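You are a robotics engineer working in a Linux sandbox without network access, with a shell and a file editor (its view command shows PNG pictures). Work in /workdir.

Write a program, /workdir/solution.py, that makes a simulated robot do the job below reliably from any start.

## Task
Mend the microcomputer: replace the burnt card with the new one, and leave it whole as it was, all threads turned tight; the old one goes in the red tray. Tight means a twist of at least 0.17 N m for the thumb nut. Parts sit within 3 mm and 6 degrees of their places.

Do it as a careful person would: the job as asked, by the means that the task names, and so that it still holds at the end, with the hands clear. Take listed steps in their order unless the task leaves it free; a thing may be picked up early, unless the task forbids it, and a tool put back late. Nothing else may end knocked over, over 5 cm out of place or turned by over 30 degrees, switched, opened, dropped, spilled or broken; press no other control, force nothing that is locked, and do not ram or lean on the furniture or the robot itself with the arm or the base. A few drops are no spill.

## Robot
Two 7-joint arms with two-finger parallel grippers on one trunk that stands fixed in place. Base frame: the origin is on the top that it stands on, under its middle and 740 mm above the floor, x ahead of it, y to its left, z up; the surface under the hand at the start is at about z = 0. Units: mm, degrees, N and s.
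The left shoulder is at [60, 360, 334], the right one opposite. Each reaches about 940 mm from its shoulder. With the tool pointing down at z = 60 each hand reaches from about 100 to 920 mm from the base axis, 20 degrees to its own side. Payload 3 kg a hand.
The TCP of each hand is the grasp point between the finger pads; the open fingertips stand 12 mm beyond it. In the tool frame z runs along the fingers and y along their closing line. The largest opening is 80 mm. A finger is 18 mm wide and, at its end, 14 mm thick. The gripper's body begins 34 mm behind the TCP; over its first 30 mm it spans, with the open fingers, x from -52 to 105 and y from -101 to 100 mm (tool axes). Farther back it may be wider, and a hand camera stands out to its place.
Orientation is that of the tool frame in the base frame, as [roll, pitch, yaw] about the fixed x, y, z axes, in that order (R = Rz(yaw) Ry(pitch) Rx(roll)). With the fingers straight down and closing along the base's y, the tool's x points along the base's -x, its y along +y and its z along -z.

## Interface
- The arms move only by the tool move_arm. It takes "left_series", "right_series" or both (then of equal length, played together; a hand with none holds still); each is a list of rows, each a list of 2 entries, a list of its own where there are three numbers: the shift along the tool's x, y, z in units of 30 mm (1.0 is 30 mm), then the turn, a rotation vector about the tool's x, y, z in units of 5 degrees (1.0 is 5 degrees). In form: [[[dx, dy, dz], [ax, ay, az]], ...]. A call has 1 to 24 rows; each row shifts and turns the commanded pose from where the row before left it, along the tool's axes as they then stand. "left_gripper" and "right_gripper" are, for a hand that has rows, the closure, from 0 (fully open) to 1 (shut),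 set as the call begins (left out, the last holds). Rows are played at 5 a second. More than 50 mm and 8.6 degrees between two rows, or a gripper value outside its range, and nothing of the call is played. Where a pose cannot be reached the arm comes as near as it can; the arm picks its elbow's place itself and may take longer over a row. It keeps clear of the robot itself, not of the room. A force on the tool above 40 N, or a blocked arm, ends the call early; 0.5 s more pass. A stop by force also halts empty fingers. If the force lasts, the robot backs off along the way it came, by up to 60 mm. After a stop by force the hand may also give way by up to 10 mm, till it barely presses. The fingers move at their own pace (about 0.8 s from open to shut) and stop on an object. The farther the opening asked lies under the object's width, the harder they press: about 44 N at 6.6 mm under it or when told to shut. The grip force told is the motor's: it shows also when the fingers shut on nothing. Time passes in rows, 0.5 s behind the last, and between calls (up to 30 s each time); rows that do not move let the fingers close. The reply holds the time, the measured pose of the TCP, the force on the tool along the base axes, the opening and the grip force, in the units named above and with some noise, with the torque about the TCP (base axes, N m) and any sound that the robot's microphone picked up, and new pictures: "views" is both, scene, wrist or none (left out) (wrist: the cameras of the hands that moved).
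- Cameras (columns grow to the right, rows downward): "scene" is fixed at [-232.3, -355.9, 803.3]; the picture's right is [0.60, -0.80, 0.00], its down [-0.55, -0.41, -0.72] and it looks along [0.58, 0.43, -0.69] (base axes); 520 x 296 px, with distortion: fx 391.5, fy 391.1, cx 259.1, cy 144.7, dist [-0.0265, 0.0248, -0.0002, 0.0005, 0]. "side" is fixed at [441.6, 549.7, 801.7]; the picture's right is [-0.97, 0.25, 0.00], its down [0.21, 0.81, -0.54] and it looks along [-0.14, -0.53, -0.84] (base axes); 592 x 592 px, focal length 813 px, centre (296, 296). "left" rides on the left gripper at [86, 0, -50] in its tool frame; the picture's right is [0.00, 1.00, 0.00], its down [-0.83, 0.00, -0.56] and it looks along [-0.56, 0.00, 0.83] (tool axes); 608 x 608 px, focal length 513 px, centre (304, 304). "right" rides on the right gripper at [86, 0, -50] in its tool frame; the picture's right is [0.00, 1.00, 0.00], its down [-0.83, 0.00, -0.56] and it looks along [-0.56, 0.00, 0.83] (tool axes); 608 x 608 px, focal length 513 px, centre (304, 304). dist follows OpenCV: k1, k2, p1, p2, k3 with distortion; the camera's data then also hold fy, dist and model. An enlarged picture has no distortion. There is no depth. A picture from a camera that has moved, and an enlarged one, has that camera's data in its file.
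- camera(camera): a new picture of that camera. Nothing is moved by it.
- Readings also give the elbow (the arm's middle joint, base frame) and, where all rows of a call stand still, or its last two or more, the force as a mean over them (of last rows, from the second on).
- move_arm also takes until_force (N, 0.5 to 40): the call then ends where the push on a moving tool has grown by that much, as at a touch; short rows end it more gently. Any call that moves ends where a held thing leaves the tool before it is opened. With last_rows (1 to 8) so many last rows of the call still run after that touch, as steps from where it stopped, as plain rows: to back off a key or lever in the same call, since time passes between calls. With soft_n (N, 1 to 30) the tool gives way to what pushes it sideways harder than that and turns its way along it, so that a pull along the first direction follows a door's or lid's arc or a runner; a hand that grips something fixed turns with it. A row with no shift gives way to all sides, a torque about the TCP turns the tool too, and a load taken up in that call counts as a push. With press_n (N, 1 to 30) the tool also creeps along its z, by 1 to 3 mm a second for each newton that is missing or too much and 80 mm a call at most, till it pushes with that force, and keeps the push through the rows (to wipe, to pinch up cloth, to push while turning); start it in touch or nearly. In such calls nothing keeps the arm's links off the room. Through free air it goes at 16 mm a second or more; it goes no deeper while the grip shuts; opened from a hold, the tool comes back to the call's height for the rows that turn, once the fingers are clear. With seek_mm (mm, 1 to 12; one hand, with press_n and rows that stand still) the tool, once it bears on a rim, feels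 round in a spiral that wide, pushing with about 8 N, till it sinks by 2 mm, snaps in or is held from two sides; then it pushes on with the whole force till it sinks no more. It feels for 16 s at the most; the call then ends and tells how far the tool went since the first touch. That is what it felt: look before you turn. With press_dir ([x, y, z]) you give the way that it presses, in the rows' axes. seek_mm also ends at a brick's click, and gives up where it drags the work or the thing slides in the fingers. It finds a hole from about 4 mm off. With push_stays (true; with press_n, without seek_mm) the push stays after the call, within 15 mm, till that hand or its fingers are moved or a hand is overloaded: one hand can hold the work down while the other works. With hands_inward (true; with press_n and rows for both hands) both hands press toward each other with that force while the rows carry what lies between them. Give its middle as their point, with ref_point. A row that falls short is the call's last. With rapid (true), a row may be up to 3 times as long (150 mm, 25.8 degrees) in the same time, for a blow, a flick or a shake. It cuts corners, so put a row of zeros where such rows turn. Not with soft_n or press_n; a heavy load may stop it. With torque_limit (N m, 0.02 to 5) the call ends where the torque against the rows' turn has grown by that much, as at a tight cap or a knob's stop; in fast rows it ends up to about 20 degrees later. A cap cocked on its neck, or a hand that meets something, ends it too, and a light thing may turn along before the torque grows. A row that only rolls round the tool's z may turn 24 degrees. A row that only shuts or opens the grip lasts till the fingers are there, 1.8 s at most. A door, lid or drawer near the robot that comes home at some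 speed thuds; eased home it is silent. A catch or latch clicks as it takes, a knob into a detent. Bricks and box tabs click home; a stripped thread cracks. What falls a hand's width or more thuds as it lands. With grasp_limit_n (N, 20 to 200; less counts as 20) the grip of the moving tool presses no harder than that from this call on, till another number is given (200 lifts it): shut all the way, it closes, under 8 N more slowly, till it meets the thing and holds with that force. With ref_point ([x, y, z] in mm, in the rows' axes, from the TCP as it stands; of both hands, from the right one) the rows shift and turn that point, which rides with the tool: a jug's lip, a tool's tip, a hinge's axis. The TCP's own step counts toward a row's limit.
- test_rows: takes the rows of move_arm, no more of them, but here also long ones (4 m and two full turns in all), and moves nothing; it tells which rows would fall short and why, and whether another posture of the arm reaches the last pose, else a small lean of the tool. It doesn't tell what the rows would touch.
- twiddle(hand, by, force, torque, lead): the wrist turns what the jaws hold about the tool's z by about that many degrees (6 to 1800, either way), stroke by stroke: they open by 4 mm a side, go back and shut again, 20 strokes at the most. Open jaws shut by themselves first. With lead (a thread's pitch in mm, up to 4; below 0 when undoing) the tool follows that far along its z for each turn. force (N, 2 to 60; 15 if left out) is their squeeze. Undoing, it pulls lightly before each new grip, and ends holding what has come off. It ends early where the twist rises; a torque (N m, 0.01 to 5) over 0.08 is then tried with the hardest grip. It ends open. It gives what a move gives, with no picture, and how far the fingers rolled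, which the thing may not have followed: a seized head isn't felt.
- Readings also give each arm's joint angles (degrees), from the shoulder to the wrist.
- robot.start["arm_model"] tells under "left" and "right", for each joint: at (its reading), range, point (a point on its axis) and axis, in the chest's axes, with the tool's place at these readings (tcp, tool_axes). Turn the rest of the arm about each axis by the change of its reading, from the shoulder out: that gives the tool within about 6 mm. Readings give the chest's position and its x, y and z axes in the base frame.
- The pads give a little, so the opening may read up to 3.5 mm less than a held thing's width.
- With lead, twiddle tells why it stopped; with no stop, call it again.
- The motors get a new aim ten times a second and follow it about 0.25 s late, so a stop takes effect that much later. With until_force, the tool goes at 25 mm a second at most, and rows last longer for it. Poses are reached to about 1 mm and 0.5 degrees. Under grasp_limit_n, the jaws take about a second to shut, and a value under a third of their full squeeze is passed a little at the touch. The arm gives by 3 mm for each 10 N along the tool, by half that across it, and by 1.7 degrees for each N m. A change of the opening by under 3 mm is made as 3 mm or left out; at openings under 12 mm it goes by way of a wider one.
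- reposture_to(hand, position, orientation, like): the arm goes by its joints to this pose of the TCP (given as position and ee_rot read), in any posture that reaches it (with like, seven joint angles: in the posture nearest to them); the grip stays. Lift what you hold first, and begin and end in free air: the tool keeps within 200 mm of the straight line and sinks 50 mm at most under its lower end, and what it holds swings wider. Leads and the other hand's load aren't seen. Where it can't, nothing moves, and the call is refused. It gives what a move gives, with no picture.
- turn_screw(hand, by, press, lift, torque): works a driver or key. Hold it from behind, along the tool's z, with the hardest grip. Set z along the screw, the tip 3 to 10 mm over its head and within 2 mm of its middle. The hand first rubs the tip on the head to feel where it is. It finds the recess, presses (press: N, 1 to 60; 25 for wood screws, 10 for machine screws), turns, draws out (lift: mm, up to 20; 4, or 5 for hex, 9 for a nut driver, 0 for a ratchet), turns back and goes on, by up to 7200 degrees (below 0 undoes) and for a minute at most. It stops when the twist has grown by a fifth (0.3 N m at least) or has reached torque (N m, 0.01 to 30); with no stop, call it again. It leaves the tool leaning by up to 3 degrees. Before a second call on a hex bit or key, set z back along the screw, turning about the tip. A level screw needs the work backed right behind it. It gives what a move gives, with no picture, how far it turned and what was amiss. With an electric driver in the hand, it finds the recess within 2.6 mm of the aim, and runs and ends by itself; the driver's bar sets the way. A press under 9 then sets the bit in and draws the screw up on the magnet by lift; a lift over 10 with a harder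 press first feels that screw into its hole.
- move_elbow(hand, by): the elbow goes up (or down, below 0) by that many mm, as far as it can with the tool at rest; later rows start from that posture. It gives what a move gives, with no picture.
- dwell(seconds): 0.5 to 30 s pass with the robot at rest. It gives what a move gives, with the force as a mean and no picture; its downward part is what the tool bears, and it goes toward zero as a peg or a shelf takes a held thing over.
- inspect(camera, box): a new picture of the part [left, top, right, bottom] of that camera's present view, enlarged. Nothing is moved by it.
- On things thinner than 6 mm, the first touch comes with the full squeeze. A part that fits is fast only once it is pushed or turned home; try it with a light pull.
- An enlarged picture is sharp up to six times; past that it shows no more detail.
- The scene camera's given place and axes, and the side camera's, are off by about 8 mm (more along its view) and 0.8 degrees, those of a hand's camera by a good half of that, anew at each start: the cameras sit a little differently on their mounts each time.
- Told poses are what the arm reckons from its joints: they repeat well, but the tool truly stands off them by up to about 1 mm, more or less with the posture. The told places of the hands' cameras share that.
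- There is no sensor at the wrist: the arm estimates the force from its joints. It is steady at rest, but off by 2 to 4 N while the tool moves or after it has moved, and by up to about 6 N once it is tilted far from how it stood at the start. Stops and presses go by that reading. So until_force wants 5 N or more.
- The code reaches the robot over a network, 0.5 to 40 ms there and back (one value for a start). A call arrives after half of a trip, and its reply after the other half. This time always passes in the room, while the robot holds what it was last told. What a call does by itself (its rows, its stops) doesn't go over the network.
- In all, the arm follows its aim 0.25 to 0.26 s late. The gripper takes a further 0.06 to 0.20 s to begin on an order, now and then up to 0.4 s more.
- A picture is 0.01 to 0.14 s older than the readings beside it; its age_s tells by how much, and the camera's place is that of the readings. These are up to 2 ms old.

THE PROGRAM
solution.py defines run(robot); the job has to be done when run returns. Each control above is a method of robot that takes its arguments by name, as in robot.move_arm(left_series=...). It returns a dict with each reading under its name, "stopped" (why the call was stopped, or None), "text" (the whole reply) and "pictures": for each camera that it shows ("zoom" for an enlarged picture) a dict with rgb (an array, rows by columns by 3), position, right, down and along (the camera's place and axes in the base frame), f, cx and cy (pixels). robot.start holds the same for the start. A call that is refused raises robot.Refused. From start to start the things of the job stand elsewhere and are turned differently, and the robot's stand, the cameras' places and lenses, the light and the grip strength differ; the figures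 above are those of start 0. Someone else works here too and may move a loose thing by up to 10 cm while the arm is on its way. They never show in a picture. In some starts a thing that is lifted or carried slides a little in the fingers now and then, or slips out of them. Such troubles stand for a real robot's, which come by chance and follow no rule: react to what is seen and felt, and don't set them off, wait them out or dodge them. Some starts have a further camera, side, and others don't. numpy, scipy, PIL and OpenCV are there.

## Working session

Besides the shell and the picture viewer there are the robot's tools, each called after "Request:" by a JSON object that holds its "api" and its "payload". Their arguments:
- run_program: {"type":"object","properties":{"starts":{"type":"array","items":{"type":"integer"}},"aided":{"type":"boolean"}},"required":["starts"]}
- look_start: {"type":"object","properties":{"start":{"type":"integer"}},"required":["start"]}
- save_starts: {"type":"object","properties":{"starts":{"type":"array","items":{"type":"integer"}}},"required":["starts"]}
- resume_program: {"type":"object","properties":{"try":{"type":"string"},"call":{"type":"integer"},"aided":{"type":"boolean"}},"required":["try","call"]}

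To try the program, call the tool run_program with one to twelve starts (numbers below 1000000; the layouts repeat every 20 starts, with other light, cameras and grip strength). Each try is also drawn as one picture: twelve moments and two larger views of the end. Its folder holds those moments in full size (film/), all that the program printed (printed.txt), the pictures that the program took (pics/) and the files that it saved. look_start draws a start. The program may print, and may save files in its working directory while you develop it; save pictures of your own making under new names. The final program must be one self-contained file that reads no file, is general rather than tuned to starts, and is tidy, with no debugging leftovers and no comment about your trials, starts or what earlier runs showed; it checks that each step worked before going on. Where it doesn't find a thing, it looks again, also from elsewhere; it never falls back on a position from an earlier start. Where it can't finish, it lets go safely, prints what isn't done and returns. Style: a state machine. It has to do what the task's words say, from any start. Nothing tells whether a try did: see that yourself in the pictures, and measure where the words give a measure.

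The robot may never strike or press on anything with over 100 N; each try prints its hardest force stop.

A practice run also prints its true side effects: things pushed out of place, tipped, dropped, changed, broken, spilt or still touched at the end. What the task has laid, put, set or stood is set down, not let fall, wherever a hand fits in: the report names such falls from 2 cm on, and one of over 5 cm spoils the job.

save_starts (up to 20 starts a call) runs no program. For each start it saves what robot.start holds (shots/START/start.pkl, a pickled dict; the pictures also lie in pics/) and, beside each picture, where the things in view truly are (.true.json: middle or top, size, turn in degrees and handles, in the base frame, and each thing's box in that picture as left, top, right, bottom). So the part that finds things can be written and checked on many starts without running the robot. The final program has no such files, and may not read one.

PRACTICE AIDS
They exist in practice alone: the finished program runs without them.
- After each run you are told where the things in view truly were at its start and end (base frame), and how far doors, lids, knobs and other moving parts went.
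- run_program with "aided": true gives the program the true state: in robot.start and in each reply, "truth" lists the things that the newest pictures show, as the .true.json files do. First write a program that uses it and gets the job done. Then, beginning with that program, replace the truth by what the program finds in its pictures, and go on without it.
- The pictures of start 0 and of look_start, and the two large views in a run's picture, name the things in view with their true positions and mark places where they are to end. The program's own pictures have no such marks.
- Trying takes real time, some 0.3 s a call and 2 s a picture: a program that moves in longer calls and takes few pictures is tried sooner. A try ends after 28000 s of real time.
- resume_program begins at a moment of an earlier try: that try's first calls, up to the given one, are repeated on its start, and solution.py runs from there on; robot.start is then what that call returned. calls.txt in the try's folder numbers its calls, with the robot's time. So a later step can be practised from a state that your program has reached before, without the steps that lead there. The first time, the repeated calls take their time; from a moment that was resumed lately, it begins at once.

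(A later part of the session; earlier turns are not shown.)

Request:
{"api": "run_program", "payload": {"starts": [1,8,11,15,17,18], "aided": true}}

```text
start 1: the program crashed; ended at 34 s after 26 calls; force stops 0; side effects: none; picture: runs/005_start1/film.png
truly, at the start (base frame, mm): cage lid middle [180.0, 40.0, 115.0], turned -90.0 degrees; new card middle [89.0, 186.0, 41.0], turned -96.0 degrees; program card middle [180.0, 26.0, 66.0], turned -90.0 degrees; serial card middle [180.0, -2.0, 66.0], turned -90.0 degrees; thumb nut middle [180.0, 112.0, 114.0], turned -90.0 degrees; thumb nut middle [180.0, -32.0, 114.0], turned -90.0 degrees; burnt card middle [180.0, 54.0, 66.0], turned -90.0 degrees; red tray top [114.0, -157.0, 4.0], turned 69.0 degrees; leaflet middle [444.0, 163.0, 133.0], turned -86.0 degrees; leaflet middle [540.0, -470.0, 133.0], turned -90.0 degrees; white rig board middle [323.0, -310.0, 11.0], turned -88.0 degrees
truly, at the end (base frame, mm): cage lid middle [180.0, 40.0, 115.0], turned -90.0 degrees; new card middle [89.0, 186.0, 41.0], turned -96.0 degrees; program card middle [180.0, 26.0, 66.0], turned -90.0 degrees; serial card middle [180.0, -2.0, 66.0], turned -90.0 degrees; thumb nut middle [180.0, 112.0, 114.0], turned -90.0 degrees; thumb nut middle [180.0, -32.0, 114.0], turned -90.0 degrees; burnt card middle [180.0, 54.0, 66.0], turned -90.0 degrees; red tray top [114.0, -157.0, 4.0], turned 69.0 degrees; card stand middle [89.0, 186.0, 22.0], turned -96.0 degrees; card cage middle [180.0, 40.0, 58.0], turned -90.0 degrees; leaflet middle [444.0, 163.0, 133.0], turned -86.0 degrees; red tray middle [114.0, -157.0, 13.0], turned -111.0 degrees
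im [ 114. -117.  220.]
 t 16.0 left [ 112.  -117.5  220.7] [179.8, -0.1, 89.8] F [ 1.6  0.1 -0.2] T [0.0, 0.27, -0.08] w 79.9 g 0.0 q [39.2, -3.0, 44.7, 139.2, 2.8, 43.0, -8.4] 
  aim [ 114. -117.  300.]
 t 17.7 left [ 114.8 -115.9  299.2] [-179.8, -0.2, 135.0] F [ 0.  -0.2 -0.6] T [0.05, -0.05, 0.05] w 79.9 g 0.0 q [36.6, -13.5, 45.3, 134.3, 11.8, 55.9, 29.4] 
  aim [350. 200. 420.]
 t 20.4 left [352.3 199.1 419.7] [-179.5, -0.2, 179.5] F [ 0.  -0.3 -0.6] T [0.01, 0.11, 0.11] w 79.9 g 0.0 q [16.8, -42.0, 9.0, 143.3, 6.7, 78.4, 21.7] 
  aim [350. 540. 420.]
 t 22.8 left [348.1 539.9 422.7] [-179.9, -0.1, -179.9] F [ 0.6 -0.6  1. ] T [0.12, 0.16, 0.02] w 79.9 g 0.1 q [0.4, -44.8, -24.3, 141.4, -17.0, 81.2, -14.6] 
  aim [ 350. -100.  420.]
 t 26.2 right [ 348.9 -100.3  419.4] [-180.0, 0.0, -180.0] F [-0.5 -0.4  2. ] T [-0.02, -0.14, 0.05] w 79.9 g 0.0 q [14.5, -33.8, 22.3, 135.8, 12.5, 76.3, 30.3] 
  aim [180.  40. 220.]
 t 28.3 right [180.2  39.5 220. ] [-179.8, 0.0, 179.9] F [ 0.2 -1.4  2.7] T [0.14, 0.05, 0.07] w 79.9 g 0.1 q [22.0, -19.5, 52.8, 149.9, 22.2, 44.5, 57.0] 
 t 29.6 right [180.2  39.5 219.8] [179.9, 0.0, -89.6] F [-0.2  0.1  0.8] T [-0.07, -0.08, 0.13] w 79.9 g 0.1 q [37.4, -15.1, 36.8, 150.6, 13.6, 42.4, -27.2] 
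 t 31.0 right [180.1  39.4 219.7] [179.9, 0.0, 0.3] F [-0.5 -0.5  2.1] T [0.08, -0.12, 0.09] w 79.9 g 0.0 q [49.9, -13.3, 24.0, 150.7, 8.0, 41.9, -113.0] 
 t 32.3 right [180.2  39.2 220. ] [179.9, 0.0, -90.6] F [-0.9 -0.3  1.4] T [-0.11, -0.08, 0.01] w 79.9 g 0.1 q [38.5, -15.0, 35.7, 150.6, 13.1, 42.5, -25.8] 
  aim [ 89. 186. 200.]
 t 33.8 right [ 95.5 173.7 201.8] [-179.9, 0.1, -95.1] F [-0.4 -0.6  3.2] T [-0.02, -0.17, 0.07] w 52.0 g 0.0 q [42.3, 11.2, 44.2, 129.2, -11.6, 43.2, 9.6] 
   >> ['right hand out of reach, approached as far as the arm can: row 5 (row 5: the arm would meet the other arm; short by 15.0 mm and 0.0 degrees)']
Traceback (most recent call last):
  File "solution.py", line 96, in run
    go(A, [n[0], n[1], 200], down(yaw), grip=0.35); tr(A, 'card', 'new card')
    ~~^^^^^^^^^^^^^^^^^^^^^^^^^^^^^^^^^^^^^^^^^^^^
  File "solution.py", line 69, in go
    if 'out of reach' in A.r['text']: raise RuntimeError('reach')
                                      ^^^^^^^^^^^^^^^^^^^^^^^^^^^
RuntimeError: reach

start 8: the program crashed; ended at 15 s after 15 calls; force stops 0; side effects: none; picture: runs/005_start8/film.png
truly, at the start (base frame, mm): cage lid middle [230.0, -60.0, 115.0], turned -90.0 degrees; processor card middle [230.0, -18.0, 66.0], turned -90.0 degrees; new card middle [139.0, 103.0, 41.0], turned -106.0 degrees; program card middle [230.0, -74.0, 66.0], turned -90.0 degrees; serial card middle [230.0, -102.0, 66.0], turned -90.0 degrees; thumb nut middle [230.0, 12.0, 114.0], turned -90.0 degrees; thumb nut middle [230.0, -132.0, 114.0], turned -90.0 degrees; burnt card middle [230.0, -46.0, 66.0], turned -90.0 degrees; red tray top [206.0, -231.0, 4.0], turned 80.0 degrees; leaflet middle [590.0, -570.0, 133.0], turned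 -90.0 degrees; leaflet middle [494.0, -38.0, 133.0], turned -104.0 degrees; white rig board middle [373.0, -410.0, 11.0], turned -88.0 degrees; red rig board middle [283.0, -410.0, 11.0], turned -93.0 degrees; rig base middle [305.0, -570.0, 48.0], turned -90.0 degrees; nylon spacer middle [211.0, -443.0, 8.0], turned -90.0 degrees; nylon spacer middle [207.0, -486.0, 8.0], turned -90.0 degrees
truly, at the end (base frame, mm): cage lid middle [230.0, -60.0, 115.0], turned -90.0 degrees; processor card middle [230.0, -18.0, 66.0], turned -90.0 degrees; new card middle [139.0, 103.0, 41.0], turned -106.0 degrees; program card middle [230.0, -74.0, 66.0], turned -90.0 degrees; serial card middle [230.0, -102.0, 66.0], turned -90.0 degrees; thumb nut middle [230.0, 12.0, 114.0], turned -90.0 degrees; thumb nut middle [230.0, -132.0, 114.0], turned -90.0 degrees; burnt card middle [230.0, -46.0, 66.0], turned -90.0 degrees; red tray top [206.0, -231.0, 4.0], turned 80.0 degrees; red tray middle [206.0, -231.0, 13.0], turned -100.0 degrees; card cage middle [230.0, -60.0, 58.0], turned -90.0 degrees; nylon spacer middle [211.0, -357.0, 8.0], turned -90.0 degrees; nylon spacer middle [207.0, -400.0, 8.0], turned -90.0 degrees; red rig board middle [283.0, -410.0, 11.0], turned -93.0 degrees; nylon spacer middle [211.0, -443.0, 8.0], turned -90.0 degrees; leaflet middle [494.0, -38.0, 133.0], turned -104.0 degrees
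  aim [645.8 -22.2 420. ]
 t 1.2 left [645.6 -22.2 419.7] [-179.9, 0.1, 180.0] F [ 0.5 -1.4 -1.4] T [0.1, -0.03, -0.02] w 79.9 g 0.0 q [28.2, 28.2, 7.2, 66.4, -3.4, 85.4, 34.8] 
  aim [ 491.3 -458.2  420. ]
 t 2.5 right [ 490.5 -458.2  420.5] [-180.0, 0.1, -179.9] F [-0.4  1.  -0.7] T [-0.16, 0.03, 0.0] w 79.9 g 0.0 q [-13.2, -21.4, 0.3, 128.0, 0.1, 73.3, -13.0] 
  aim [ 350. -540.  420.]
 t 4.0 right [ 350.  -540.1  419.7] [179.9, 0.2, -179.9] F [-0.3  0.2 -1.5] T [0.11, 0.06, -0.14] w 79.9 g 0.1 q [-19.3, -40.6, -9.8, 142.4, -6.3, 77.8, -25.6] 
  aim [273.  15. 430.]
 t 6.5 left [273.2  14.6 430.4] [179.8, -33.7, -179.9] F [ 0.1 -0.1 -0.4] T [0.15, 0.05, 0.0] w 79.9 g 0.0 q [30.4, -14.3, 13.8, 119.1, 26.0, 100.2, 41.9] 
  aim [230. -60. 220.]
 t 8.3 left [229.4 -61.  220.2] [179.9, -0.4, -179.9] F [1.8 0.  0.4] T [0.08, 0.18, 0.05] w 79.9 g 0.0 q [33.4, -7.5, 34.9, 144.0, 6.8, 42.6, 63.1] 
 t 9.8 left [228.7 -60.9 220.4] [-179.8, 0.0, 89.9] F [ 0.1 -0.7  0.1] T [0.13, -0.06, -0.02] w 79.9 g 0.1 q [40.4, -7.2, 28.0, 144.2, 5.2, 42.3, -25.8] 
 t 11.2 left [228.5 -61.3 220.6] [179.7, 0.3, -0.6] F [-1.1  0.7 -0.5] T [-0.1, -0.07, -0.01] w 79.9 g 0.0 q [46.7, -6.9, 21.6, 144.4, 4.3, 42.0, -115.7] 
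 t 12.6 left [229.2 -60.9 220.4] [-179.8, 0.3, 90.5] F [0.  1.6 0. ] T [-0.23, 0.17, 0.0] w 79.9 g 0.1 q [40.0, -7.3, 28.3, 144.4, 5.5, 42.0, -25.5] 
  aim [ 206. -191.  220.]
 t 14.2 left [ 205.1 -191.1  220.1] [-179.8, -0.1, 89.7] F [ 0.1  0.3 -1. ] T [0.0, 0.08, -0.04] w 79.9 g 0.1 q [44.7, 13.5, 31.4, 121.0, -9.2, 47.9, -8.7] 
  aim [ 206. -191.  300.]
 t 15.1 left [ 204.3 -191.   237. ] [-179.7, 0.0, 98.9] F [-0.1 -0.5 -2. ] T [0.11, -0.04, -0.06] w 79.9 g 0.1 q [45.3, 11.6, 30.9, 120.4, -7.4, 49.9, -0.6] 
   >> ['left hand out of reach, approached as far as the arm can: row 2 (row 2: the arm would meet the other arm; short by 10.0 mm and 6.0 degrees)']
Traceback (most recent call last):
  File "solution.py", line 87, in run
    go(L, [t[0], t[1] + 40, 300], down(-45))
    ~~^^^^^^^^^^^^^^^^^^^^^^^^^^^^^^^^^^^^^^
  File "solution.py", line 69, in go
    if 'out of reach' in A.r['text']: raise RuntimeError('reach')
                                      ^^^^^^^^^^^^^^^^^^^^^^^^^^^
RuntimeError: reach

start 11: the program ran to its end; ended at 59 s after 51 calls; force stops 0; side effects: none; picture: runs/005_start11/film.png
truly, at the start (base frame, mm): cage lid middle [280.0, -10.0, 115.0], turned -90.0 degrees; new card middle [309.0, 138.0, 41.0], turned -113.0 degrees; thumb nut middle [280.0, 62.0, 114.0], turned -90.0 degrees; thumb nut middle [280.0, -82.0, 114.0], turned -90.0 degrees; red tray top [306.0, -196.0, 4.0], turned 97.0 degrees; leaflet middle [549.0, -6.0, 133.0], turned -102.0 degrees; white rig board middle [423.0, -360.0, 11.0], turned -88.0 degrees; leaflet middle [640.0, -520.0, 133.0], turned -90.0 degrees; red rig board middle [333.0, -360.0, 11.0], turned -93.0 degrees; red tray middle [306.0, -196.0, 13.0], turned -83.0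 degrees; card stand middle [309.0, 138.0, 22.0], turned -113.0 degrees; nylon spacer middle [261.0, -307.0, 8.0], turned -90.0 degrees; nylon spacer middle [257.0, -350.0, 8.0], turned -90.0 degrees; rig base middle [355.0, -520.0, 48.0], turned -90.0 degrees; nylon spacer middle [261.0, -393.0, 8.0], turned -90.0 degrees
truly, at the end (base frame, mm): cage lid middle [280.0, -10.0, 115.0], turned -90.0 degrees; new card middle [308.0, 138.0, 41.0], turned -113.0 degrees; thumb nut middle [280.0, 62.0, 114.0], turned -90.0 degrees; thumb nut middle [280.0, -82.0, 114.0], turned -90.0 degrees; red tray top [306.0, -196.0, 4.0], turned 97.0 degrees; card stand middle [309.0, 138.0, 22.0], turned -113.0 degrees; card cage middle [280.0, -10.0, 58.0], turned -90.0 degrees; leaflet middle [549.0, -6.0, 133.0], turned -102.0 degrees; red tray middle [306.0, -196.0, 13.0], turned -83.0 degrees; teal t-shirt middle [305.0, 690.0, 24.0], its own corners (two of the hem, then the upper outer ends) [[321.0, 681.0, 28.0], [113.0, 724.0, 2.0], [235.0, 792.0, 1.0], [316.0, 788.0, 69.0]], the middle of its top edge [237.0, 843.0, 24.0], 21% lying open
2] [-179.8, -0.2, -113.1] F [-0.2  1.2 -0.4] T [-0.08, -0.17, -0.07] w 35.2 g 35.2 q [29.6, 21.7, 33.7, 125.3, -19.8, 38.2, 10.3] 
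   TRUE up new card [308.0, 138.0, 103.0] -113.0 1 [68.0, 138.0] rel [-0.  1. 37.]
   TRUE up card stand [309.0, 138.0, 22.0] -113.0 0 [0.0, 44.0] rel [ -1.  -0. 118.]
  aim [309. 138. 230.]
 t 44.5 right [308.6 138.1 229.8] [-179.8, 0.1, -113.1] F [ 0.2  1.4 -0.1] T [-0.28, -0.12, 0.0] w 35.2 g 35.0 q [25.6, 11.0, 38.7, 123.5, -9.5, 48.2, 3.3] 
  aim [280. -10. 230.]
 t 45.8 right [280.4 -10.8 229.6] [-180.0, 0.3, -90.0] F [ 1.   0.9 -1.6] T [-0.02, 0.09, 0.06] w 35.2 g 35.1 q [24.5, -17.1, 34.2, 151.0, 14.1, 43.9, -42.8] 
   TRUE carry new card [280.0, -10.0, 193.0] -90.0 1 [158.0, 228.0] rel [-1.  0. 37.]
  aim [309. 138. 230.]
 t 47.1 right [308.9 138.7 229.5] [179.7, -0.2, -113.1] F [-0.2  1.3 -1.5] T [-0.05, -0.08, -0.01] w 35.2 g 35.7 q [23.6, 11.7, 40.7, 123.1, -9.8, 48.6, 3.4] 
  aim [280. -10. 230.]
 t 49.2 right [280.4  -9.2 229.8] [-180.0, 0.2, -89.8] F [ 1.2  1.6 -1.1] T [-0.04, 0.03, 0.07] w 35.2 g 35.1 q [22.9, -17.1, 35.9, 150.6, 14.5, 44.1, -43.1] 
   TRUE carry new card [280.0, -9.0, 193.0] -90.0 1 [158.0, 228.0] rel [-0.  0. 37.]
  aim [309. 138. 230.]
 t 50.7 right [308.6 138.1 230.1] [-179.9, -0.1, -113.1] F [-0.2  0.6 -0.6] T [-0.21, -0.2, 0.02] w 35.2 g 34.9 q [21.6, 11.8, 42.9, 123.4, -10.8, 48.6, 4.2] 
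  aim [309. 138. 130.]
 t 52.6 right [309.7 137.1 129.8] [-179.9, -0.2, -113.1] F [ 0.5  1.4 -1.1] T [-0.19, 0.05, 0.01] w 35.2 g 35.2 q [27.0, 23.9, 35.9, 125.2, -23.1, 37.6, 12.3] 
   TRUE back new card [310.0, 137.0, 93.0] -113.0 0 [58.0, 128.0] rel [-0. -0. 37.]
  aim [309.  138.   77.8]
 t 57.1 right [308.4 137.8  77.7] [179.9, 0.3, -112.6] F [1.2 2.  1.3] T [-0.16, 0.06, 0.08] w 35.2 g 35.1 q [30.8, 30.4, 30.9, 124.4, -29.1, 32.0, 16.0] STOP stopped in row 18 (right hand): the force on the tool changed by as much as was asked; the commanded pose now lies on the row's line, as far along as the tool got
   >> ["stopped in row 18 (right hand): the force on the tool changed by as much as was asked; the commanded pose now lies on the row's line, as far along as the tool got"]
 t 58.0 right [308.4 137.8  77.7] [179.9, 0.3, -112.6] F [1.2 1.6 1.1] T [-0.15, 0.07, 0.08] w 48.0 g 0.1 q [30.8, 30.4, 30.9, 124.4, -29.1, 32.0, 16.0] 
  aim [309. 138. 200.]
 t 59.3 right [308.8 138.9 200.5] [-179.8, 0.1, -112.9] F [ 0.6  1.  -0.8] T [-0.2, -0.19, 0.11] w 48.0 g 0.1 q [23.3, 15.1, 40.9, 124.4, -14.3, 44.9, 6.4]

start 15: the program crashed; ended at 14 s after 15 calls; force stops 0; side effects: none; picture: runs/005_start15/film.png
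truly, at the start (base frame, mm): cage lid middle [180.0, -10.0, 115.0], turned -90.0 degrees; processor card middle [180.0, 32.0, 66.0], turned -90.0 degrees; new card middle [128.0, 171.0, 41.0], turned -86.0 degrees; program card middle [180.0, -24.0, 66.0], turned -90.0 degrees; serial card middle [180.0, -52.0, 66.0], turned -90.0 degrees; thumb nut middle [180.0, 62.0, 114.0], turned -90.0 degrees; thumb nut middle [180.0, -82.0, 114.0], turned -90.0 degrees; burnt card middle [180.0, 4.0, 66.0], turned -90.0 degrees; red tray top [140.0, -199.0, 4.0], turned 114.0 degrees; leaflet middle [540.0, -520.0, 133.0], turned -90.0 degrees; leaflet middle [417.0, -26.0, 133.0], turned -72.0 degrees; white rig board middle [323.0, -360.0, 11.0], turned -88.0 degrees; red rig board middle [233.0, -360.0, 11.0], turned -93.0 degrees; rig base middle [255.0, -520.0, 48.0], turned -90.0 degrees
truly, at the end (base frame, mm): cage lid middle [180.0, -10.0, 115.0], turned -90.0 degrees; processor card middle [180.0, 32.0, 66.0], turned -90.0 degrees; new card middle [128.0, 171.0, 41.0], turned -86.0 degrees; program card middle [180.0, -24.0, 66.0], turned -90.0 degrees; serial card middle [180.0, -52.0, 66.0], turned -90.0 degrees; thumb nut middle [180.0, 62.0, 114.0], turned -90.0 degrees; thumb nut middle [180.0, -82.0, 114.0], turned -90.0 degrees; burnt card middle [180.0, 4.0, 66.0], turned -90.0 degrees; red tray top [140.0, -199.0, 4.0], turned 114.0 degrees; red tray middle [140.0, -199.0, 13.0], turned -66.0 degrees; card cage middle [180.0, -10.0, 58.0], turned -90.0 degrees; nylon spacer middle [161.0, -307.0, 8.0], turned -90.0 degrees; nylon spacer middle [157.0, -350.0, 8.0], turned -90.0 degrees; red rig board middle [233.0, -360.0, 11.0], turned -93.0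 degrees; nylon spacer middle [161.0, -393.0, 8.0], turned -90.0 degrees; leaflet middle [417.0, -26.0, 133.0], turned -72.0 degrees
  aim [474.5 102.1 420. ]
 t 0.9 left [473.8 102.  419.6] [180.0, 0.0, -180.0] F [ 0.4 -0.8  0.4] T [0.09, 0.03, -0.12] w 80.1 g 0.1 q [23.9, -13.3, 7.3, 120.3, 1.7, 72.9, 30.5] 
  aim [ 542.9 -374.4  420. ]
 t 2.1 right [ 542.7 -374.9  419.9] [-179.9, 0.2, -179.9] F [ 0.4 -0.2  0.2] T [-0.02, 0.07, 0.07] w 80.1 g 0.1 q [-2.1, -14.1, 0.3, 121.2, 0.0, 72.8, -1.9] 
  aim [ 350. -540.  420.]
 t 4.1 right [ 349.7 -539.6  420.3] [-179.9, 0.2, -179.9] F [ 1.2 -0.2 -0.3] T [-0.06, 0.09, 0.16] w 80.1 g 0.0 q [-12.9, -41.6, -14.6, 142.3, -9.9, 78.4, -22.0] 
  aim [273.  15. 430.]
 t 5.8 left [273.5  14.7 430.4] [179.9, -33.7, -179.8] F [ 0.1 -2.2  0.9] T [0.19, 0.07, -0.11] w 80.1 g 0.0 q [31.3, -14.3, 13.0, 119.2, 25.9, 100.0, 42.1] 
  aim [180. -10. 220.]
 t 7.6 left [178.3 -10.1 220.3] [-179.9, -0.4, 179.7] F [ 1.2  0.3 -0.4] T [-0.04, 0.27, 0.02] w 80.1 g 0.1 q [36.5, -21.3, 37.6, 155.2, 19.3, 43.6, 57.6] 
 t 8.9 left [178.4  -9.7 220.6] [-179.9, 0.1, 89.5] F [ 0.9 -0.6 -0.7] T [0.03, 0.24, -0.07] w 80.1 g 0.1 q [50.8, -18.8, 22.5, 155.7, 10.8, 42.2, -26.3] 
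 t 10.3 left [178.4  -9.7 220.4] [179.9, 0.5, -0.5] F [ 0.8 -1.4 -0.4] T [0.08, 0.22, -0.12] w 80.1 g 0.0 q [64.0, -17.6, 8.6, 155.8, 4.6, 41.7, -111.7] 
 t 11.6 left [178.6  -9.7 220.1] [-179.6, 0.2, 90.1] F [ 1.3 -0.2  0.1] T [-0.05, 0.25, -0.1] w 80.1 g 0.0 q [50.3, -18.8, 23.0, 155.8, 11.4, 42.1, -26.3] 
  aim [ 140. -159.  220.]
 t 12.9 left [ 139.3 -159.   220.3] [180.0, -0.4, 89.9] F [ 1.5 -1.  -0.2] T [-0.01, 0.23, -0.08] w 80.1 g 0.1 q [50.4, 5.7, 31.1, 130.2, -4.3, 45.3, -5.7] 
  aim [ 140. -159.  300.]
 t 14.1 left [ 139.5 -158.4  255.9] [179.8, 0.1, 110.1] F [ 1.3 -0.6 -1.4] T [0.05, 0.21, -0.03] w 80.1 g 0.1 q [50.7, 1.5, 30.7, 128.9, -1.3, 49.7, 12.4] 
   >> ['left hand out of reach, approached as far as the arm can: row 3 (row 3: the arm would meet the other arm; short by 4.0 mm and 2.0 degrees)']
Traceback (most recent call last):
  File "solution.py", line 87, in run
    go(L, [t[0], t[1] + 40, 300], down(-45))
    ~~^^^^^^^^^^^^^^^^^^^^^^^^^^^^^^^^^^^^^^
  File "solution.py", line 69, in go
    if 'out of reach' in A.r['text']: raise RuntimeError('reach')
                                      ^^^^^^^^^^^^^^^^^^^^^^^^^^^
RuntimeError: reach

start 17: the program ran to its end; ended at 56 s after 51 calls; force stops 0; side effects: none; picture: runs/005_start17/film.png
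truly, at the start (base frame, mm): cage lid middle [230.0, 40.0, 115.0], turned -90.0 degrees; processor card middle [230.0, 82.0, 66.0], turned -90.0 degrees; new card middle [313.0, 206.0, 41.0], turned -126.0 degrees; program card middle [230.0, 26.0, 66.0], turned -90.0 degrees; thumb nut middle [230.0, 112.0, 114.0], turned -90.0 degrees; thumb nut middle [230.0, -32.0, 114.0], turned -90.0 degrees; burnt card middle [230.0, 54.0, 66.0], turned -90.0 degrees; red tray top [305.0, -158.0, 4.0], turned 111.0 degrees; leaflet middle [553.0, 69.0, 133.0], turned -94.0 degrees; white rig board middle [373.0, -310.0, 11.0], turned -88.0 degrees; red tray middle [305.0, -158.0, 13.0], turned -69.0 degrees; card stand middle [313.0, 207.0, 22.0], turned -126.0 degrees; leaflet middle [590.0, -470.0, 133.0], turned -90.0 degrees; red rig board middle [283.0, -310.0, 11.0], turned -93.0 degrees
truly, at the end (base frame, mm): cage lid middle [230.0, 40.0, 115.0], turned -90.0 degrees; processor card middle [230.0, 82.0, 66.0], turned -90.0 degrees; new card middle [313.0, 206.0, 41.0], turned -126.0 degrees; program card middle [230.0, 26.0, 66.0], turned -90.0 degrees; thumb nut middle [230.0, 112.0, 114.0], turned -90.0 degrees; thumb nut middle [230.0, -32.0, 114.0], turned -90.0 degrees; burnt card middle [230.0, 54.0, 66.0], turned -90.0 degrees; red tray top [305.0, -158.0, 4.0], turned 111.0 degrees; card stand middle [313.0, 207.0, 22.0], turned -126.0 degrees; card cage middle [230.0, 40.0, 58.0], turned -90.0 degrees; leaflet middle [553.0, 69.0, 133.0], turned -94.0 degrees; red tray middle [305.0, -158.0, 13.0], turned -69.0 degrees
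6] [179.7, 0.0, -125.9] F [-1.2  0.4 -0.1] T [-0.05, -0.07, -0.01] w 34.9 g 43.7 q [40.8, 29.5, 26.3, 111.5, -18.2, 43.1, 23.5] 
   TRUE up new card [314.0, 206.0, 103.0] -126.0 1 [68.0, 139.0] rel [-1. -0. 37.]
   TRUE up card stand [313.0, 207.0, 22.0] -126.0 0 [0.0, 44.0] rel [ -1.   1. 118.]
  aim [313. 206. 230.]
 t 44.3 right [312.5 206.  229.7] [-179.8, 0.0, -125.9] F [-0.5 -0.1 -0.2] T [-0.07, 0.12, 0.01] w 34.9 g 44.1 q [38.8, 21.0, 29.5, 109.1, -12.9, 53.2, 20.3] 
  aim [230.  40. 230.]
 t 45.9 right [230.1  40.5 230.2] [179.8, 0.0, -90.3] F [0.3 2.  0. ] T [-0.43, 0.24, 0.07] w 34.9 g 44.2 q [33.6, -12.4, 33.7, 146.9, 10.2, 44.1, -30.4] 
   TRUE carry new card [230.0, 41.0, 194.0] -90.0 1 [158.0, 229.0] rel [-0. -0. 36.]
  aim [313. 206. 230.]
 t 47.7 right [312.  206.1 229.9] [-179.8, 0.2, -125.6] F [-0.7 -0.6  0.5] T [-0.08, 0.12, -0.07] w 34.9 g 44.2 q [36.7, 21.3, 31.7, 109.3, -14.2, 53.0, 21.0] 
  aim [230.  40. 230.]
 t 49.2 right [230.1  40.1 230.6] [179.7, 0.0, -90.2] F [ 0.7  1.9 -0.1] T [-0.31, 0.28, -0.11] w 34.9 g 43.4 q [31.3, -13.0, 36.1, 146.9, 11.2, 44.3, -31.3] 
   TRUE carry new card [230.0, 42.0, 191.0] -90.0 2 [156.0, 227.0] rel [-2. -0. 40.]
  aim [313. 206. 230.]
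 t 50.8 right [312.3 206.4 229.5] [-179.7, -0.1, -126.0] F [-1.  -0.6  1.2] T [-0.04, -0.09, -0.13] w 34.9 g 44.0 q [34.8, 22.0, 33.9, 109.0, -15.4, 53.6, 22.0] 
  aim [313. 206. 130.]
 t 52.0 right [313.  207.1 130.8] [179.9, 0.3, -125.9] F [0.3 0.7 0.1] T [-0.32, 0.09, 0.06] w 34.9 g 43.6 q [38.2, 31.4, 29.2, 111.1, -22.0, 42.7, 26.0] 
   TRUE back new card [314.0, 208.0, 92.0] -126.0 3 [56.0, 127.0] rel [-1. -0. 39.]
  aim [313.  206.   77.5]
 t 54.3 right [313.1 206.  109.4] [179.9, 0.2, -125.9] F [-0.8  0.   0.9] T [-0.19, 0.12, 0.12] w 34.9 g 44.3 q [39.1, 33.6, 28.0, 111.1, -23.4, 40.7, 26.9] STOP stopped in row 9 (right hand): the force on the tool changed by as much as was asked; the commanded pose now lies on the row's line, as far along as the tool got
   >> ["stopped in row 9 (right hand): the force on the tool changed by as much as was asked; the commanded pose now lies on the row's line, as far along as the tool got"]
 t 55.3 right [313.1 206.  109.4] [179.9, 0.2, -125.9] F [-0.8  0.   1.1] T [-0.19, 0.13, 0.13] w 48.0 g 0.0 q [39.1, 33.6, 28.0, 111.1, -23.4, 40.7, 26.9] 
  aim [313. 206. 200.]
 t 56.4 right [312.8 205.9 200. ] [180.0, -0.2, -125.9] F [-1.   0.6 -0.5] T [-0.15, 0.08, -0.04] w 48.0 g 0.1 q [35.9, 24.5, 32.4, 110.1, -16.8, 50.3, 22.7]

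start 18: the program ran to its end; ended at 57 s after 51 calls; force stops 0; side effects: none; picture: runs/005_start18/film.png
truly, at the start (base frame, mm): cage lid middle [230.0, 90.0, 115.0], turned -90.0 degrees; processor card middle [230.0, 132.0, 66.0], turned -90.0 degrees; new card middle [102.0, 117.0, 41.0], turned -128.0 degrees; program card middle [230.0, 76.0, 66.0], turned -90.0 degrees; serial card middle [230.0, 48.0, 66.0], turned -90.0 degrees; thumb nut middle [230.0, 162.0, 114.0], turned -90.0 degrees; thumb nut middle [230.0, 18.0, 114.0], turned -90.0 degrees; burnt card middle [230.0, 104.0, 66.0], turned -90.0 degrees; red tray top [263.0, -102.0, 4.0], turned 118.0 degrees; leaflet middle [515.0, 185.0, 133.0], turned -85.0 degrees; leaflet middle [590.0, -420.0, 133.0], turned -90.0 degrees
truly, at the end (base frame, mm): cage lid middle [230.0, 90.0, 115.0], turned -90.0 degrees; processor card middle [230.0, 132.0, 66.0], turned -90.0 degrees; new card middle [103.0, 118.0, 41.0], turned -128.0 degrees; program card middle [230.0, 76.0, 66.0], turned -90.0 degrees; serial card middle [230.0, 48.0, 66.0], turned -90.0 degrees; thumb nut middle [230.0, 162.0, 114.0], turned -90.0 degrees; thumb nut middle [230.0, 18.0, 114.0], turned -90.0 degrees; burnt card middle [230.0, 104.0, 66.0], turned -90.0 degrees; red tray top [263.0, -102.0, 4.0], turned 118.0 degrees; card stand middle [103.0, 118.0, 22.0], turned -128.0 degrees; card cage middle [230.0, 90.0, 58.0], turned -90.0 degrees; red tray middle [263.0, -102.0, 13.0], turned -62.0 degrees; nylon spacer middle [211.0, -207.0, 8.0], turned -90.0 degrees; nylon spacer middle [207.0, -250.0, 8.0], turned -90.0 degrees; leaflet middle [515.0, 185.0, 133.0], turned -85.0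 degrees
9 139.5] [179.9, -0.5, -128.0] F [-0.4 -0.7  0.7] T [0.23, 0.06, 0.01] w 35.1 g 39.2 q [30.5, 13.6, 52.4, 140.8, -19.5, 32.7, 46.7] 
   TRUE up new card [103.0, 117.0, 103.0] -128.0 1 [68.0, 138.0] rel [-1. -0. 36.]
   TRUE up card stand [102.0, 117.0, 22.0] -128.0 0 [0.0, 44.0] rel [ -1.   0. 117.]
  aim [102. 117. 230.]
 t 43.1 right [102.4 117.  230.8] [179.8, 0.2, -128.0] F [-0.1  1.2 -1.9] T [0.07, 0.01, 0.01] w 35.1 g 39.3 q [25.0, -7.1, 60.0, 139.1, 8.8, 44.5, 26.4] 
  aim [230.  90. 230.]
 t 44.7 right [229.4  90.4 230.1] [180.0, 0.0, -90.0] F [ 0.4  2.  -0.2] T [-0.23, -0.03, 0.18] w 35.1 g 39.2 q [22.1, -4.4, 47.3, 138.6, 4.6, 44.5, -24.0] 
   TRUE carry new card [229.0, 91.0, 193.0] -90.0 1 [158.0, 229.0] rel [-1.  0. 37.]
  aim [102. 117. 230.]
 t 46.2 right [101.5 117.3 230.1] [-179.5, 0.0, -127.9] F [ 0.5 -0.8  1. ] T [0.27, -0.13, 0.18] w 35.1 g 38.8 q [26.3, -6.2, 58.9, 138.7, 6.9, 45.0, 28.0] 
  aim [230.  90. 230.]
 t 47.8 right [230.4  89.8 229.3] [179.6, 0.2, -90.0] F [-1.9 -1.   1.3] T [0.05, -0.18, -0.15] w 35.1 g 38.7 q [23.4, -4.2, 45.8, 138.7, 4.9, 44.3, -24.4] 
   TRUE carry new card [230.0, 91.0, 192.0] -90.0 1 [157.0, 228.0] rel [-1.  0. 37.]
  aim [102. 117. 230.]
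 t 49.3 right [101.3 116.8 229.2] [-179.8, 0.2, -128.0] F [-0.2 -0.2 -0.4] T [0.12, -0.09, -0.06] w 35.1 g 38.7 q [24.2, -6.8, 60.9, 139.1, 8.2, 44.4, 27.0] 
  aim [102. 117. 130.]
 t 50.5 right [101.8 117.8 130.9] [179.8, -0.1, -128.0] F [-0.5  0.4  2.3] T [0.08, -0.27, 0.05] w 35.1 g 39.2 q [29.4, 16.0, 53.0, 140.6, -24.2, 31.9, 50.1] 
   TRUE back new card [102.0, 118.0, 94.0] -128.0 1 [59.0, 130.0] rel [-0. -0. 37.]
  aim [102.  117.   77.7]
 t 54.9 right [101.9 117.9  77.4] [-179.8, 0.1, -128.0] F [-1.3  0.2  1.9] T [-0.09, -0.18, 0.07] w 35.1 g 38.9 q [38.9, 24.3, 41.2, 138.8, -36.9, 27.2, 59.3] STOP stopped in row 18 (right hand): the force on the tool changed by as much as was asked; the commanded pose now lies on the row's line, as far along as the tool got
   >> ["stopped in row 18 (right hand): the force on the tool changed by as much as was asked; the commanded pose now lies on the row's line, as far along as the tool got"]
 t 55.9 right [102.3 116.9  77.6] [-179.8, 0.1, -128.0] F [-1.1  0.3  1.1] T [0.03, -0.07, 0.13] w 48.1 g 0.0 q [38.8, 24.2, 41.2, 139.0, -36.9, 27.1, 59.3] 
  aim [102. 117. 200.]
 t 57.2 right [102.4 117.1 199.8] [-179.9, 0.2, -128.0] F [-1.   1.1 -0.3] T [0.0, -0.21, -0.02] w 48.1 g 0.1 q [21.1, -0.1, 63.9, 140.5, -0.1, 39.4, 33.1]
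```

```bash
cd /workdir/runs; ls -ld --time-style=full-iso *; cat *_start11/printed.txt | cut -c1-200
```

```text
drwxr-xr-x 4 agent agent 4096 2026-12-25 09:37:38.480175178 +0000 002_start0
drwxr-xr-x 4 agent agent 4096 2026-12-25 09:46:34.012197766 +0000 003_start0
drwxr-xr-x 4 agent agent 4096 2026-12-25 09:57:48.828226228 +0000 004_start0
drwxr-xr-x 4 agent agent 4096 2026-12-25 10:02:40.748238541 +0000 005_start1
drwxr-xr-x 4 agent agent 4096 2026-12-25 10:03:38.508240977 +0000 005_start11
drwxr-xr-x 4 agent agent 4096 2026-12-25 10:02:22.804237784 +0000 005_start15
drwxr-xr-x 4 agent agent 4096 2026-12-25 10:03:19.572240179 +0000 005_start17
drwxr-xr-x 4 agent agent 4096 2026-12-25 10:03:35.212240838 +0000 005_start18
drwxr-xr-x 4 agent agent 4096 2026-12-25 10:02:16.436237516 +0000 005_start8
  aim [608.7 215.  420. ]
 t 1.4 left [607.7 215.4 420.5] [-180.0, 0.0, -180.0] F [ 2.2 -0.7 -0.6] T [0.38, 0.37, -0.1] w 80.0 g 0.1 q [8.3, 0.7, 6.5, 104.6, -0.1, 74.7, 14.8] 
  aim [ 575.1 -270.5  420. ]
 t 2.7 right [ 574.4 -270.5  420.4] [179.9, 0.2, 179.9] F [ 0.2  1.5 -0.4] T [-0.22, -0.19, 0.0] w 80.0 g 0.0 q [5.7, -7.3, 3.9, 113.9, 0.6, 73.2, 9.5] 
  aim [ 350. -540.  420.]
 t 5.8 right [ 351.  -540.1  420. ] [180.0, 0.1, 179.9] F [ 0.5  1.5 -0.6] T [-0.2, -0.14, 0.1] w 80.0 g 0.1 q [-9.2, -42.0, -17.4, 142.0, -11.7, 78.8, -20.0] 
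  aim [273.  15. 430.]
 t 8.3 left [273.4  14.8 429.4] [179.6, -33.8, -179.9] F [-0.4 -0.4  2.4] T [0.06, -0.05, -0.14] w 80.0 g 0.0 q [22.6, -14.7, 20.7, 118.9, 27.0, 101.1, 40.5] 
  aim [280. -10. 220.]
 t 10.0 left [280.  -10.9 220.8] [-179.6, -0.4, -179.7] F [ 1.1 -1.3 -0.2] T [0.27, 0.1, -0.03] w 80.0 g 0.0 q [22.9, -12.5, 37.0, 148.2, 12.0, 42.3, 50.5] 
 t 11.3 left [279.3 -11.2 219.8] [-179.7, 0.6, 89.8] F [-0.5  1.2 -1.4] T [0.2, 0.18, -0.05] w 80.0 g 0.1 q [33.8, -11.1, 26.0, 148.5, 8.2, 41.5, -37.0] 
 t 12.8 left [279.3 -11.1 219.8] [179.4, 0.3, -0.1] F [-0.8 -0.5  0.2] T [0.33, 0.09, -0.11] w 80.0 g 0.0 q [43.1, -10.5, 16.5, 148.6, 5.3, 41.3, -124.7] 
 t 14.1 left [280.1 -10.5 220.4] [-179.8, 0.5, 90.3] F [-0.5 -1.   1.2] T [0.32, -0.02, -0.17] w 80.0 g 0.0 q [33.9, -11.2, 25.7, 148.6, 8.0, 41.5, -36.4] 
  aim [ 306. -156.  220.]
 t 15.6 left [ 304.9 -156.4  218.3] [179.9, -0.4, 89.9] F [-1.4 -1.3  0.1] T [0.22, -0.13, -0.11] w 80.0 g 0.1 q [36.8, 13.6, 28.7, 120.6, -9.1, 48.0, -19.1] 
  aim [ 306. -156.  300.]
 t 17.4 left [ 305.7 -155.4  300.8] [-179.7, 0.4, 135.0] F [ 0.5 -3.   0.8] T [0.57, 0.12, -0.18] w 80.0 g 0.0 q [38.9, 6.1, 26.2, 116.6, -3.0, 57.6, 21.6] 
  aim [350. 200. 420.]
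 t 19.9 left [351.5 199.4 421.2] [-179.8, -0.2, 179.7] F [ 0.1 -0.5 -0.7] T [0.22, 0.06, -0.15] w 80.0 g 0.0 q [21.3, -41.8, 5.7, 143.2, 4.1, 78.6, 24.4] 
  aim [350. 540. 420.]
 t 22.4 left [347.9 539.3 422.4] [179.7, 0.1, -179.9] F [ 0.7 -0.2 -1.2] T [0.09, 0.08, -0.17] w 80.0 g 0.0 q [6.7, -47.3, -28.5, 141.4, -21.0, 82.5, -10.6] 
  aim [ 350. -100.  420.]
 t 26.1 right [ 349.8 -100.2  421.3] [179.8, 0.1, -180.0] F [ 0.7  0.9 -0.4] T [-0.01, 0.06, 0.04] w 80.0 g 0.1 q [7.9, -35.5, 27.2, 135.4, 15.9, 77.3, 27.2] 
  aim [280. -10. 220.]
 t 27.8 right [279.8 -10.1 219. ] [180.0, 0.0, 179.9] F [-0.1  0.4  0.2] T [-0.03, -0.22, 0.1] w 80.0 g 0.0 q [10.7, -18.9, 48.8, 150.9, 20.6, 43.7, 42.8] 
 t 29.1 right [280.3  -9.9 219. ] [179.8, -0.1, -89.7] F [-0.1  1.6 -0.5] T [-0.21, -0.19, 0.22] w 80.0 g 0.0 q [25.7, -15.0, 33.1, 151.2, 12.2, 42.3, -41.6] 
 t 30.5 right [280.1  -9.8 219.1] [179.8, -0.1, 0.4] F [ 0.5  1.6 -0.7] T [-0.19, 0.01, 0.15] w 80.0 g 0.1 q [38.4, -13.6, 20.1, 151.4, 6.6, 41.6, -127.4] 
 t 31.8 right [280.5 -10.4 218.7] [179.9, -0.1, -90.6] F [-0.8  0.8  0.1] T [-0.1, -0.28, 0.09] w 80.0 g 0.0 q [24.8, -15.2, 34.0, 151.3, 12.7, 42.2, -41.1] 
  aim [309. 138. 200.]
 t 33.3 right [308.3 138.9 200. ] [-179.9, -0.1, -112.6] F [-0.1  1.3 -0.1] T [-0.27, -0.14, 0.13] w 51.8 g 0.0 q [26.2, 14.7, 38.1, 124.4, -13.0, 44.8, 5.3] 
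   TRUE card new card [309.0, 138.0, 41.0] -113.0 1 [6.0, 76.0] rel [  0.  -1. 159.]
  aim [309. 138. 130.]
 t 34.4 right [308.1 137.5 130.6] [179.9, 0.1, -113.1] F [ 0.1  2.1 -0.5] T [-0.13, -0.11, 0.06] w 51.8 g 0.1 q [29.6, 22.9, 33.4, 125.6, -20.8, 36.8, 10.8] 
   TRUE card new card [309.0, 138.0, 41.0] -113.0 1 [6.0, 76.0] rel [-1. -1. 90.]
  aim [309. 138.  95.]
 t 35.4 right [309.1 139.1  94.9] [179.9, 0.1, -113.0] F [-0.3  1.3 -0.9] T [-0.18, -0.19, -0.03] w 51.8 g 0.0 q [32.1, 27.7, 30.2, 124.7, -24.9, 33.4, 13.5] 
   TRUE card new card [309.0, 138.0, 41.0] -113.0 1 [6.0, 76.0] rel [ 1. -0. 54.]
  aim [309. 138.  86.]
 t 36.1 right [309.4 137.3  85.5] [-179.8, -0.3, -112.5] F [0.3 1.9 0.1] T [-0.25, -0.28, 0.06] w 51.8 g 0.1 q [32.9, 28.8, 29.2, 124.4, -26.0, 33.0, 13.9] 
  aim [309. 138.  70.]
 t 39.4 right [310.  137.7  76.8] [179.9, 0.1, -113.0] F [0.3 0.3 0.3] T [0.01, -0.12, 0.1] w 51.8 g 0.1 q [33.4, 29.9, 28.4, 124.3, -26.8, 31.5, 14.8] STOP stopped in row 14 (right hand): the force o
   >> ["stopped in row 14 (right hand): the force on the tool changed by as much as was asked; the commanded pose now lies on the row's line, as far along as the tool got"]
   TRUE touch new card [309.0, 138.0, 41.0] -113.0 1 [6.0, 76.0] rel [ 0.  1. 36.]
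  aim [309.  138.   77.8]
 t 40.1 right [308.4 137.2  77.8] [179.9, 0.1, -113.0] F [0.4 1.  0.3] T [-0.06, -0.11, 0.06] w 51.8 g 0.1 q [33.3, 29.6, 28.5, 124.6, -26.7, 31.5, 14.8] 
 t 41.4 right [308.5 137.2  77.8] [179.9, 0.1, -113.0] F [0.4 1.2 0.4] T [-0.08, -0.11, 0.06] w 35.2 g 35.6 q [33.3, 29.6, 28.5, 124.6, -26.7, 31.5, 14.8] 
   TRUE held new card [308.0, 138.0, 41.0] -113.0 1 [6.0, 76.0] rel [-0.  1. 37.]
  aim [309. 138. 140.]
 t 43.4 right [308.4 137.7 140.2] [-179.8, -0.2, -113.1] F [-0.2  1.2 -0.4] T [-0.08, -0.17, -0.07] w 35.2 g 35.2 q [29.6, 21.7, 33.7, 125.3, -19.8, 38.2, 10.3] 
   TRUE up new card [308.0, 138.0, 103.0] -113.0 1 [68.0, 138.0] rel [-0.  1. 37.]
   TRUE up card stand [309.0, 138.0, 22.0] -113.0 0 [0.0, 44.0] rel [ -1.  -0. 118.]
  aim [309. 138. 230.]
 t 44.5 right [308.6 138.1 229.8] [-179.8, 0.1, -113.1] F [ 0.2  1.4 -0.1] T [-0.28, -0.12, 0.0] w 35.2 g 35.0 q [25.6, 11.0, 38.7, 123.5, -9.5, 48.2, 3.3] 
  aim [280. -10. 230.]
 t 45.8 right [280.4 -10.8 229.6] [-180.0, 0.3, -90.0] F [ 1.   0.9 -1.6] T [-0.02, 0.09, 0.06] w 35.2 g 35.1 q [24.5, -17.1, 34.2, 151.0, 14.1, 43.9, -42.8] 
   TRUE carry new card [280.0, -10.0, 193.0] -90.0 1 [158.0, 228.0] rel [-1.  0. 37.]
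  aim [309. 138. 230.]
 t 47.1 right [308.9 138.7 229.5] [179.7, -0.2, -113.1] F [-0.2  1.3 -1.5] T [-0.05, -0.08, -0.01] w 35.2 g 35.7 q [23.6, 11.7, 40.7, 123.1, -9.8, 48.6, 3.4] 
  aim [280. -10. 230.]
 t 49.2 right [280.4  -9.2 229.8] [-180.0, 0.2, -89.8] F [ 1.2  1.6 -1.1] T [-0.04, 0.03, 0.07] w 35.2 g 35.1 q [22.9, -17.1, 35.9, 150.6, 14.5, 44.1, -43.1] 
   TRUE carry new card [280.0, -9.0, 193.0] -90.0 1 [158.0, 228.0] rel [-0.  0. 37.]
  aim [309. 138. 230.]
 t 50.7 right [308.6 138.1 230.1] [-179.9, -0.1, -113.1] F [-0.2  0.6 -0.6] T [-0.21, -0.2, 0.02] w 35.2 g 34.9 q [21.6, 11.8, 42.9, 123.4, -10.8, 48.6, 4.2] 
  aim [309. 138. 130.]
 t 52.6 right [309.7 137.1 129.8] [-179.9, -0.2, -113.1] F [ 0.5  1.4 -1.1] T [-0.19, 0.05, 0.01] w 35.2 g 35.2 q [27.0, 23.9, 35.9, 125.2, -23.1, 37.6, 12.3] 
   TRUE back new card [310.0, 137.0, 93.0] -113.0 0 [58.0, 128.0] rel [-0. -0. 37.]
  aim [309.  138.   77.8]
 t 57.1 right [308.4 137.8  77.7] [179.9, 0.3, -112.6] F [1.2 2.  1.3] T [-0.16, 0.06, 0.08] w 35.2 g 35.1 q [30.8, 30.4, 30.9, 124.4, -29.1, 32.0, 16.0] STOP stopped in row 18 (right hand): the force
   >> ["stopped in row 18 (right hand): the force on the tool changed by as much as was asked; the commanded pose now lies on the row's line, as far along as the tool got"]
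 t 58.0 right [308.4 137.8  77.7] [179.9, 0.3, -112.6] F [1.2 1.6 1.1] T [-0.15, 0.07, 0.08] w 48.0 g 0.1 q [30.8, 30.4, 30.9, 124.4, -29.1, 32.0, 16.0] 
  aim [309. 138. 200.]
 t 59.3 right [308.8 138.9 200.5] [-179.8, 0.1, -112.9] F [ 0.6  1.  -0.8] T [-0.2, -0.19, 0.11] w 48.0 g 0.1 q [23.3, 15.1, 40.9, 124.4, -14.3, 44.9, 6.4] 
```

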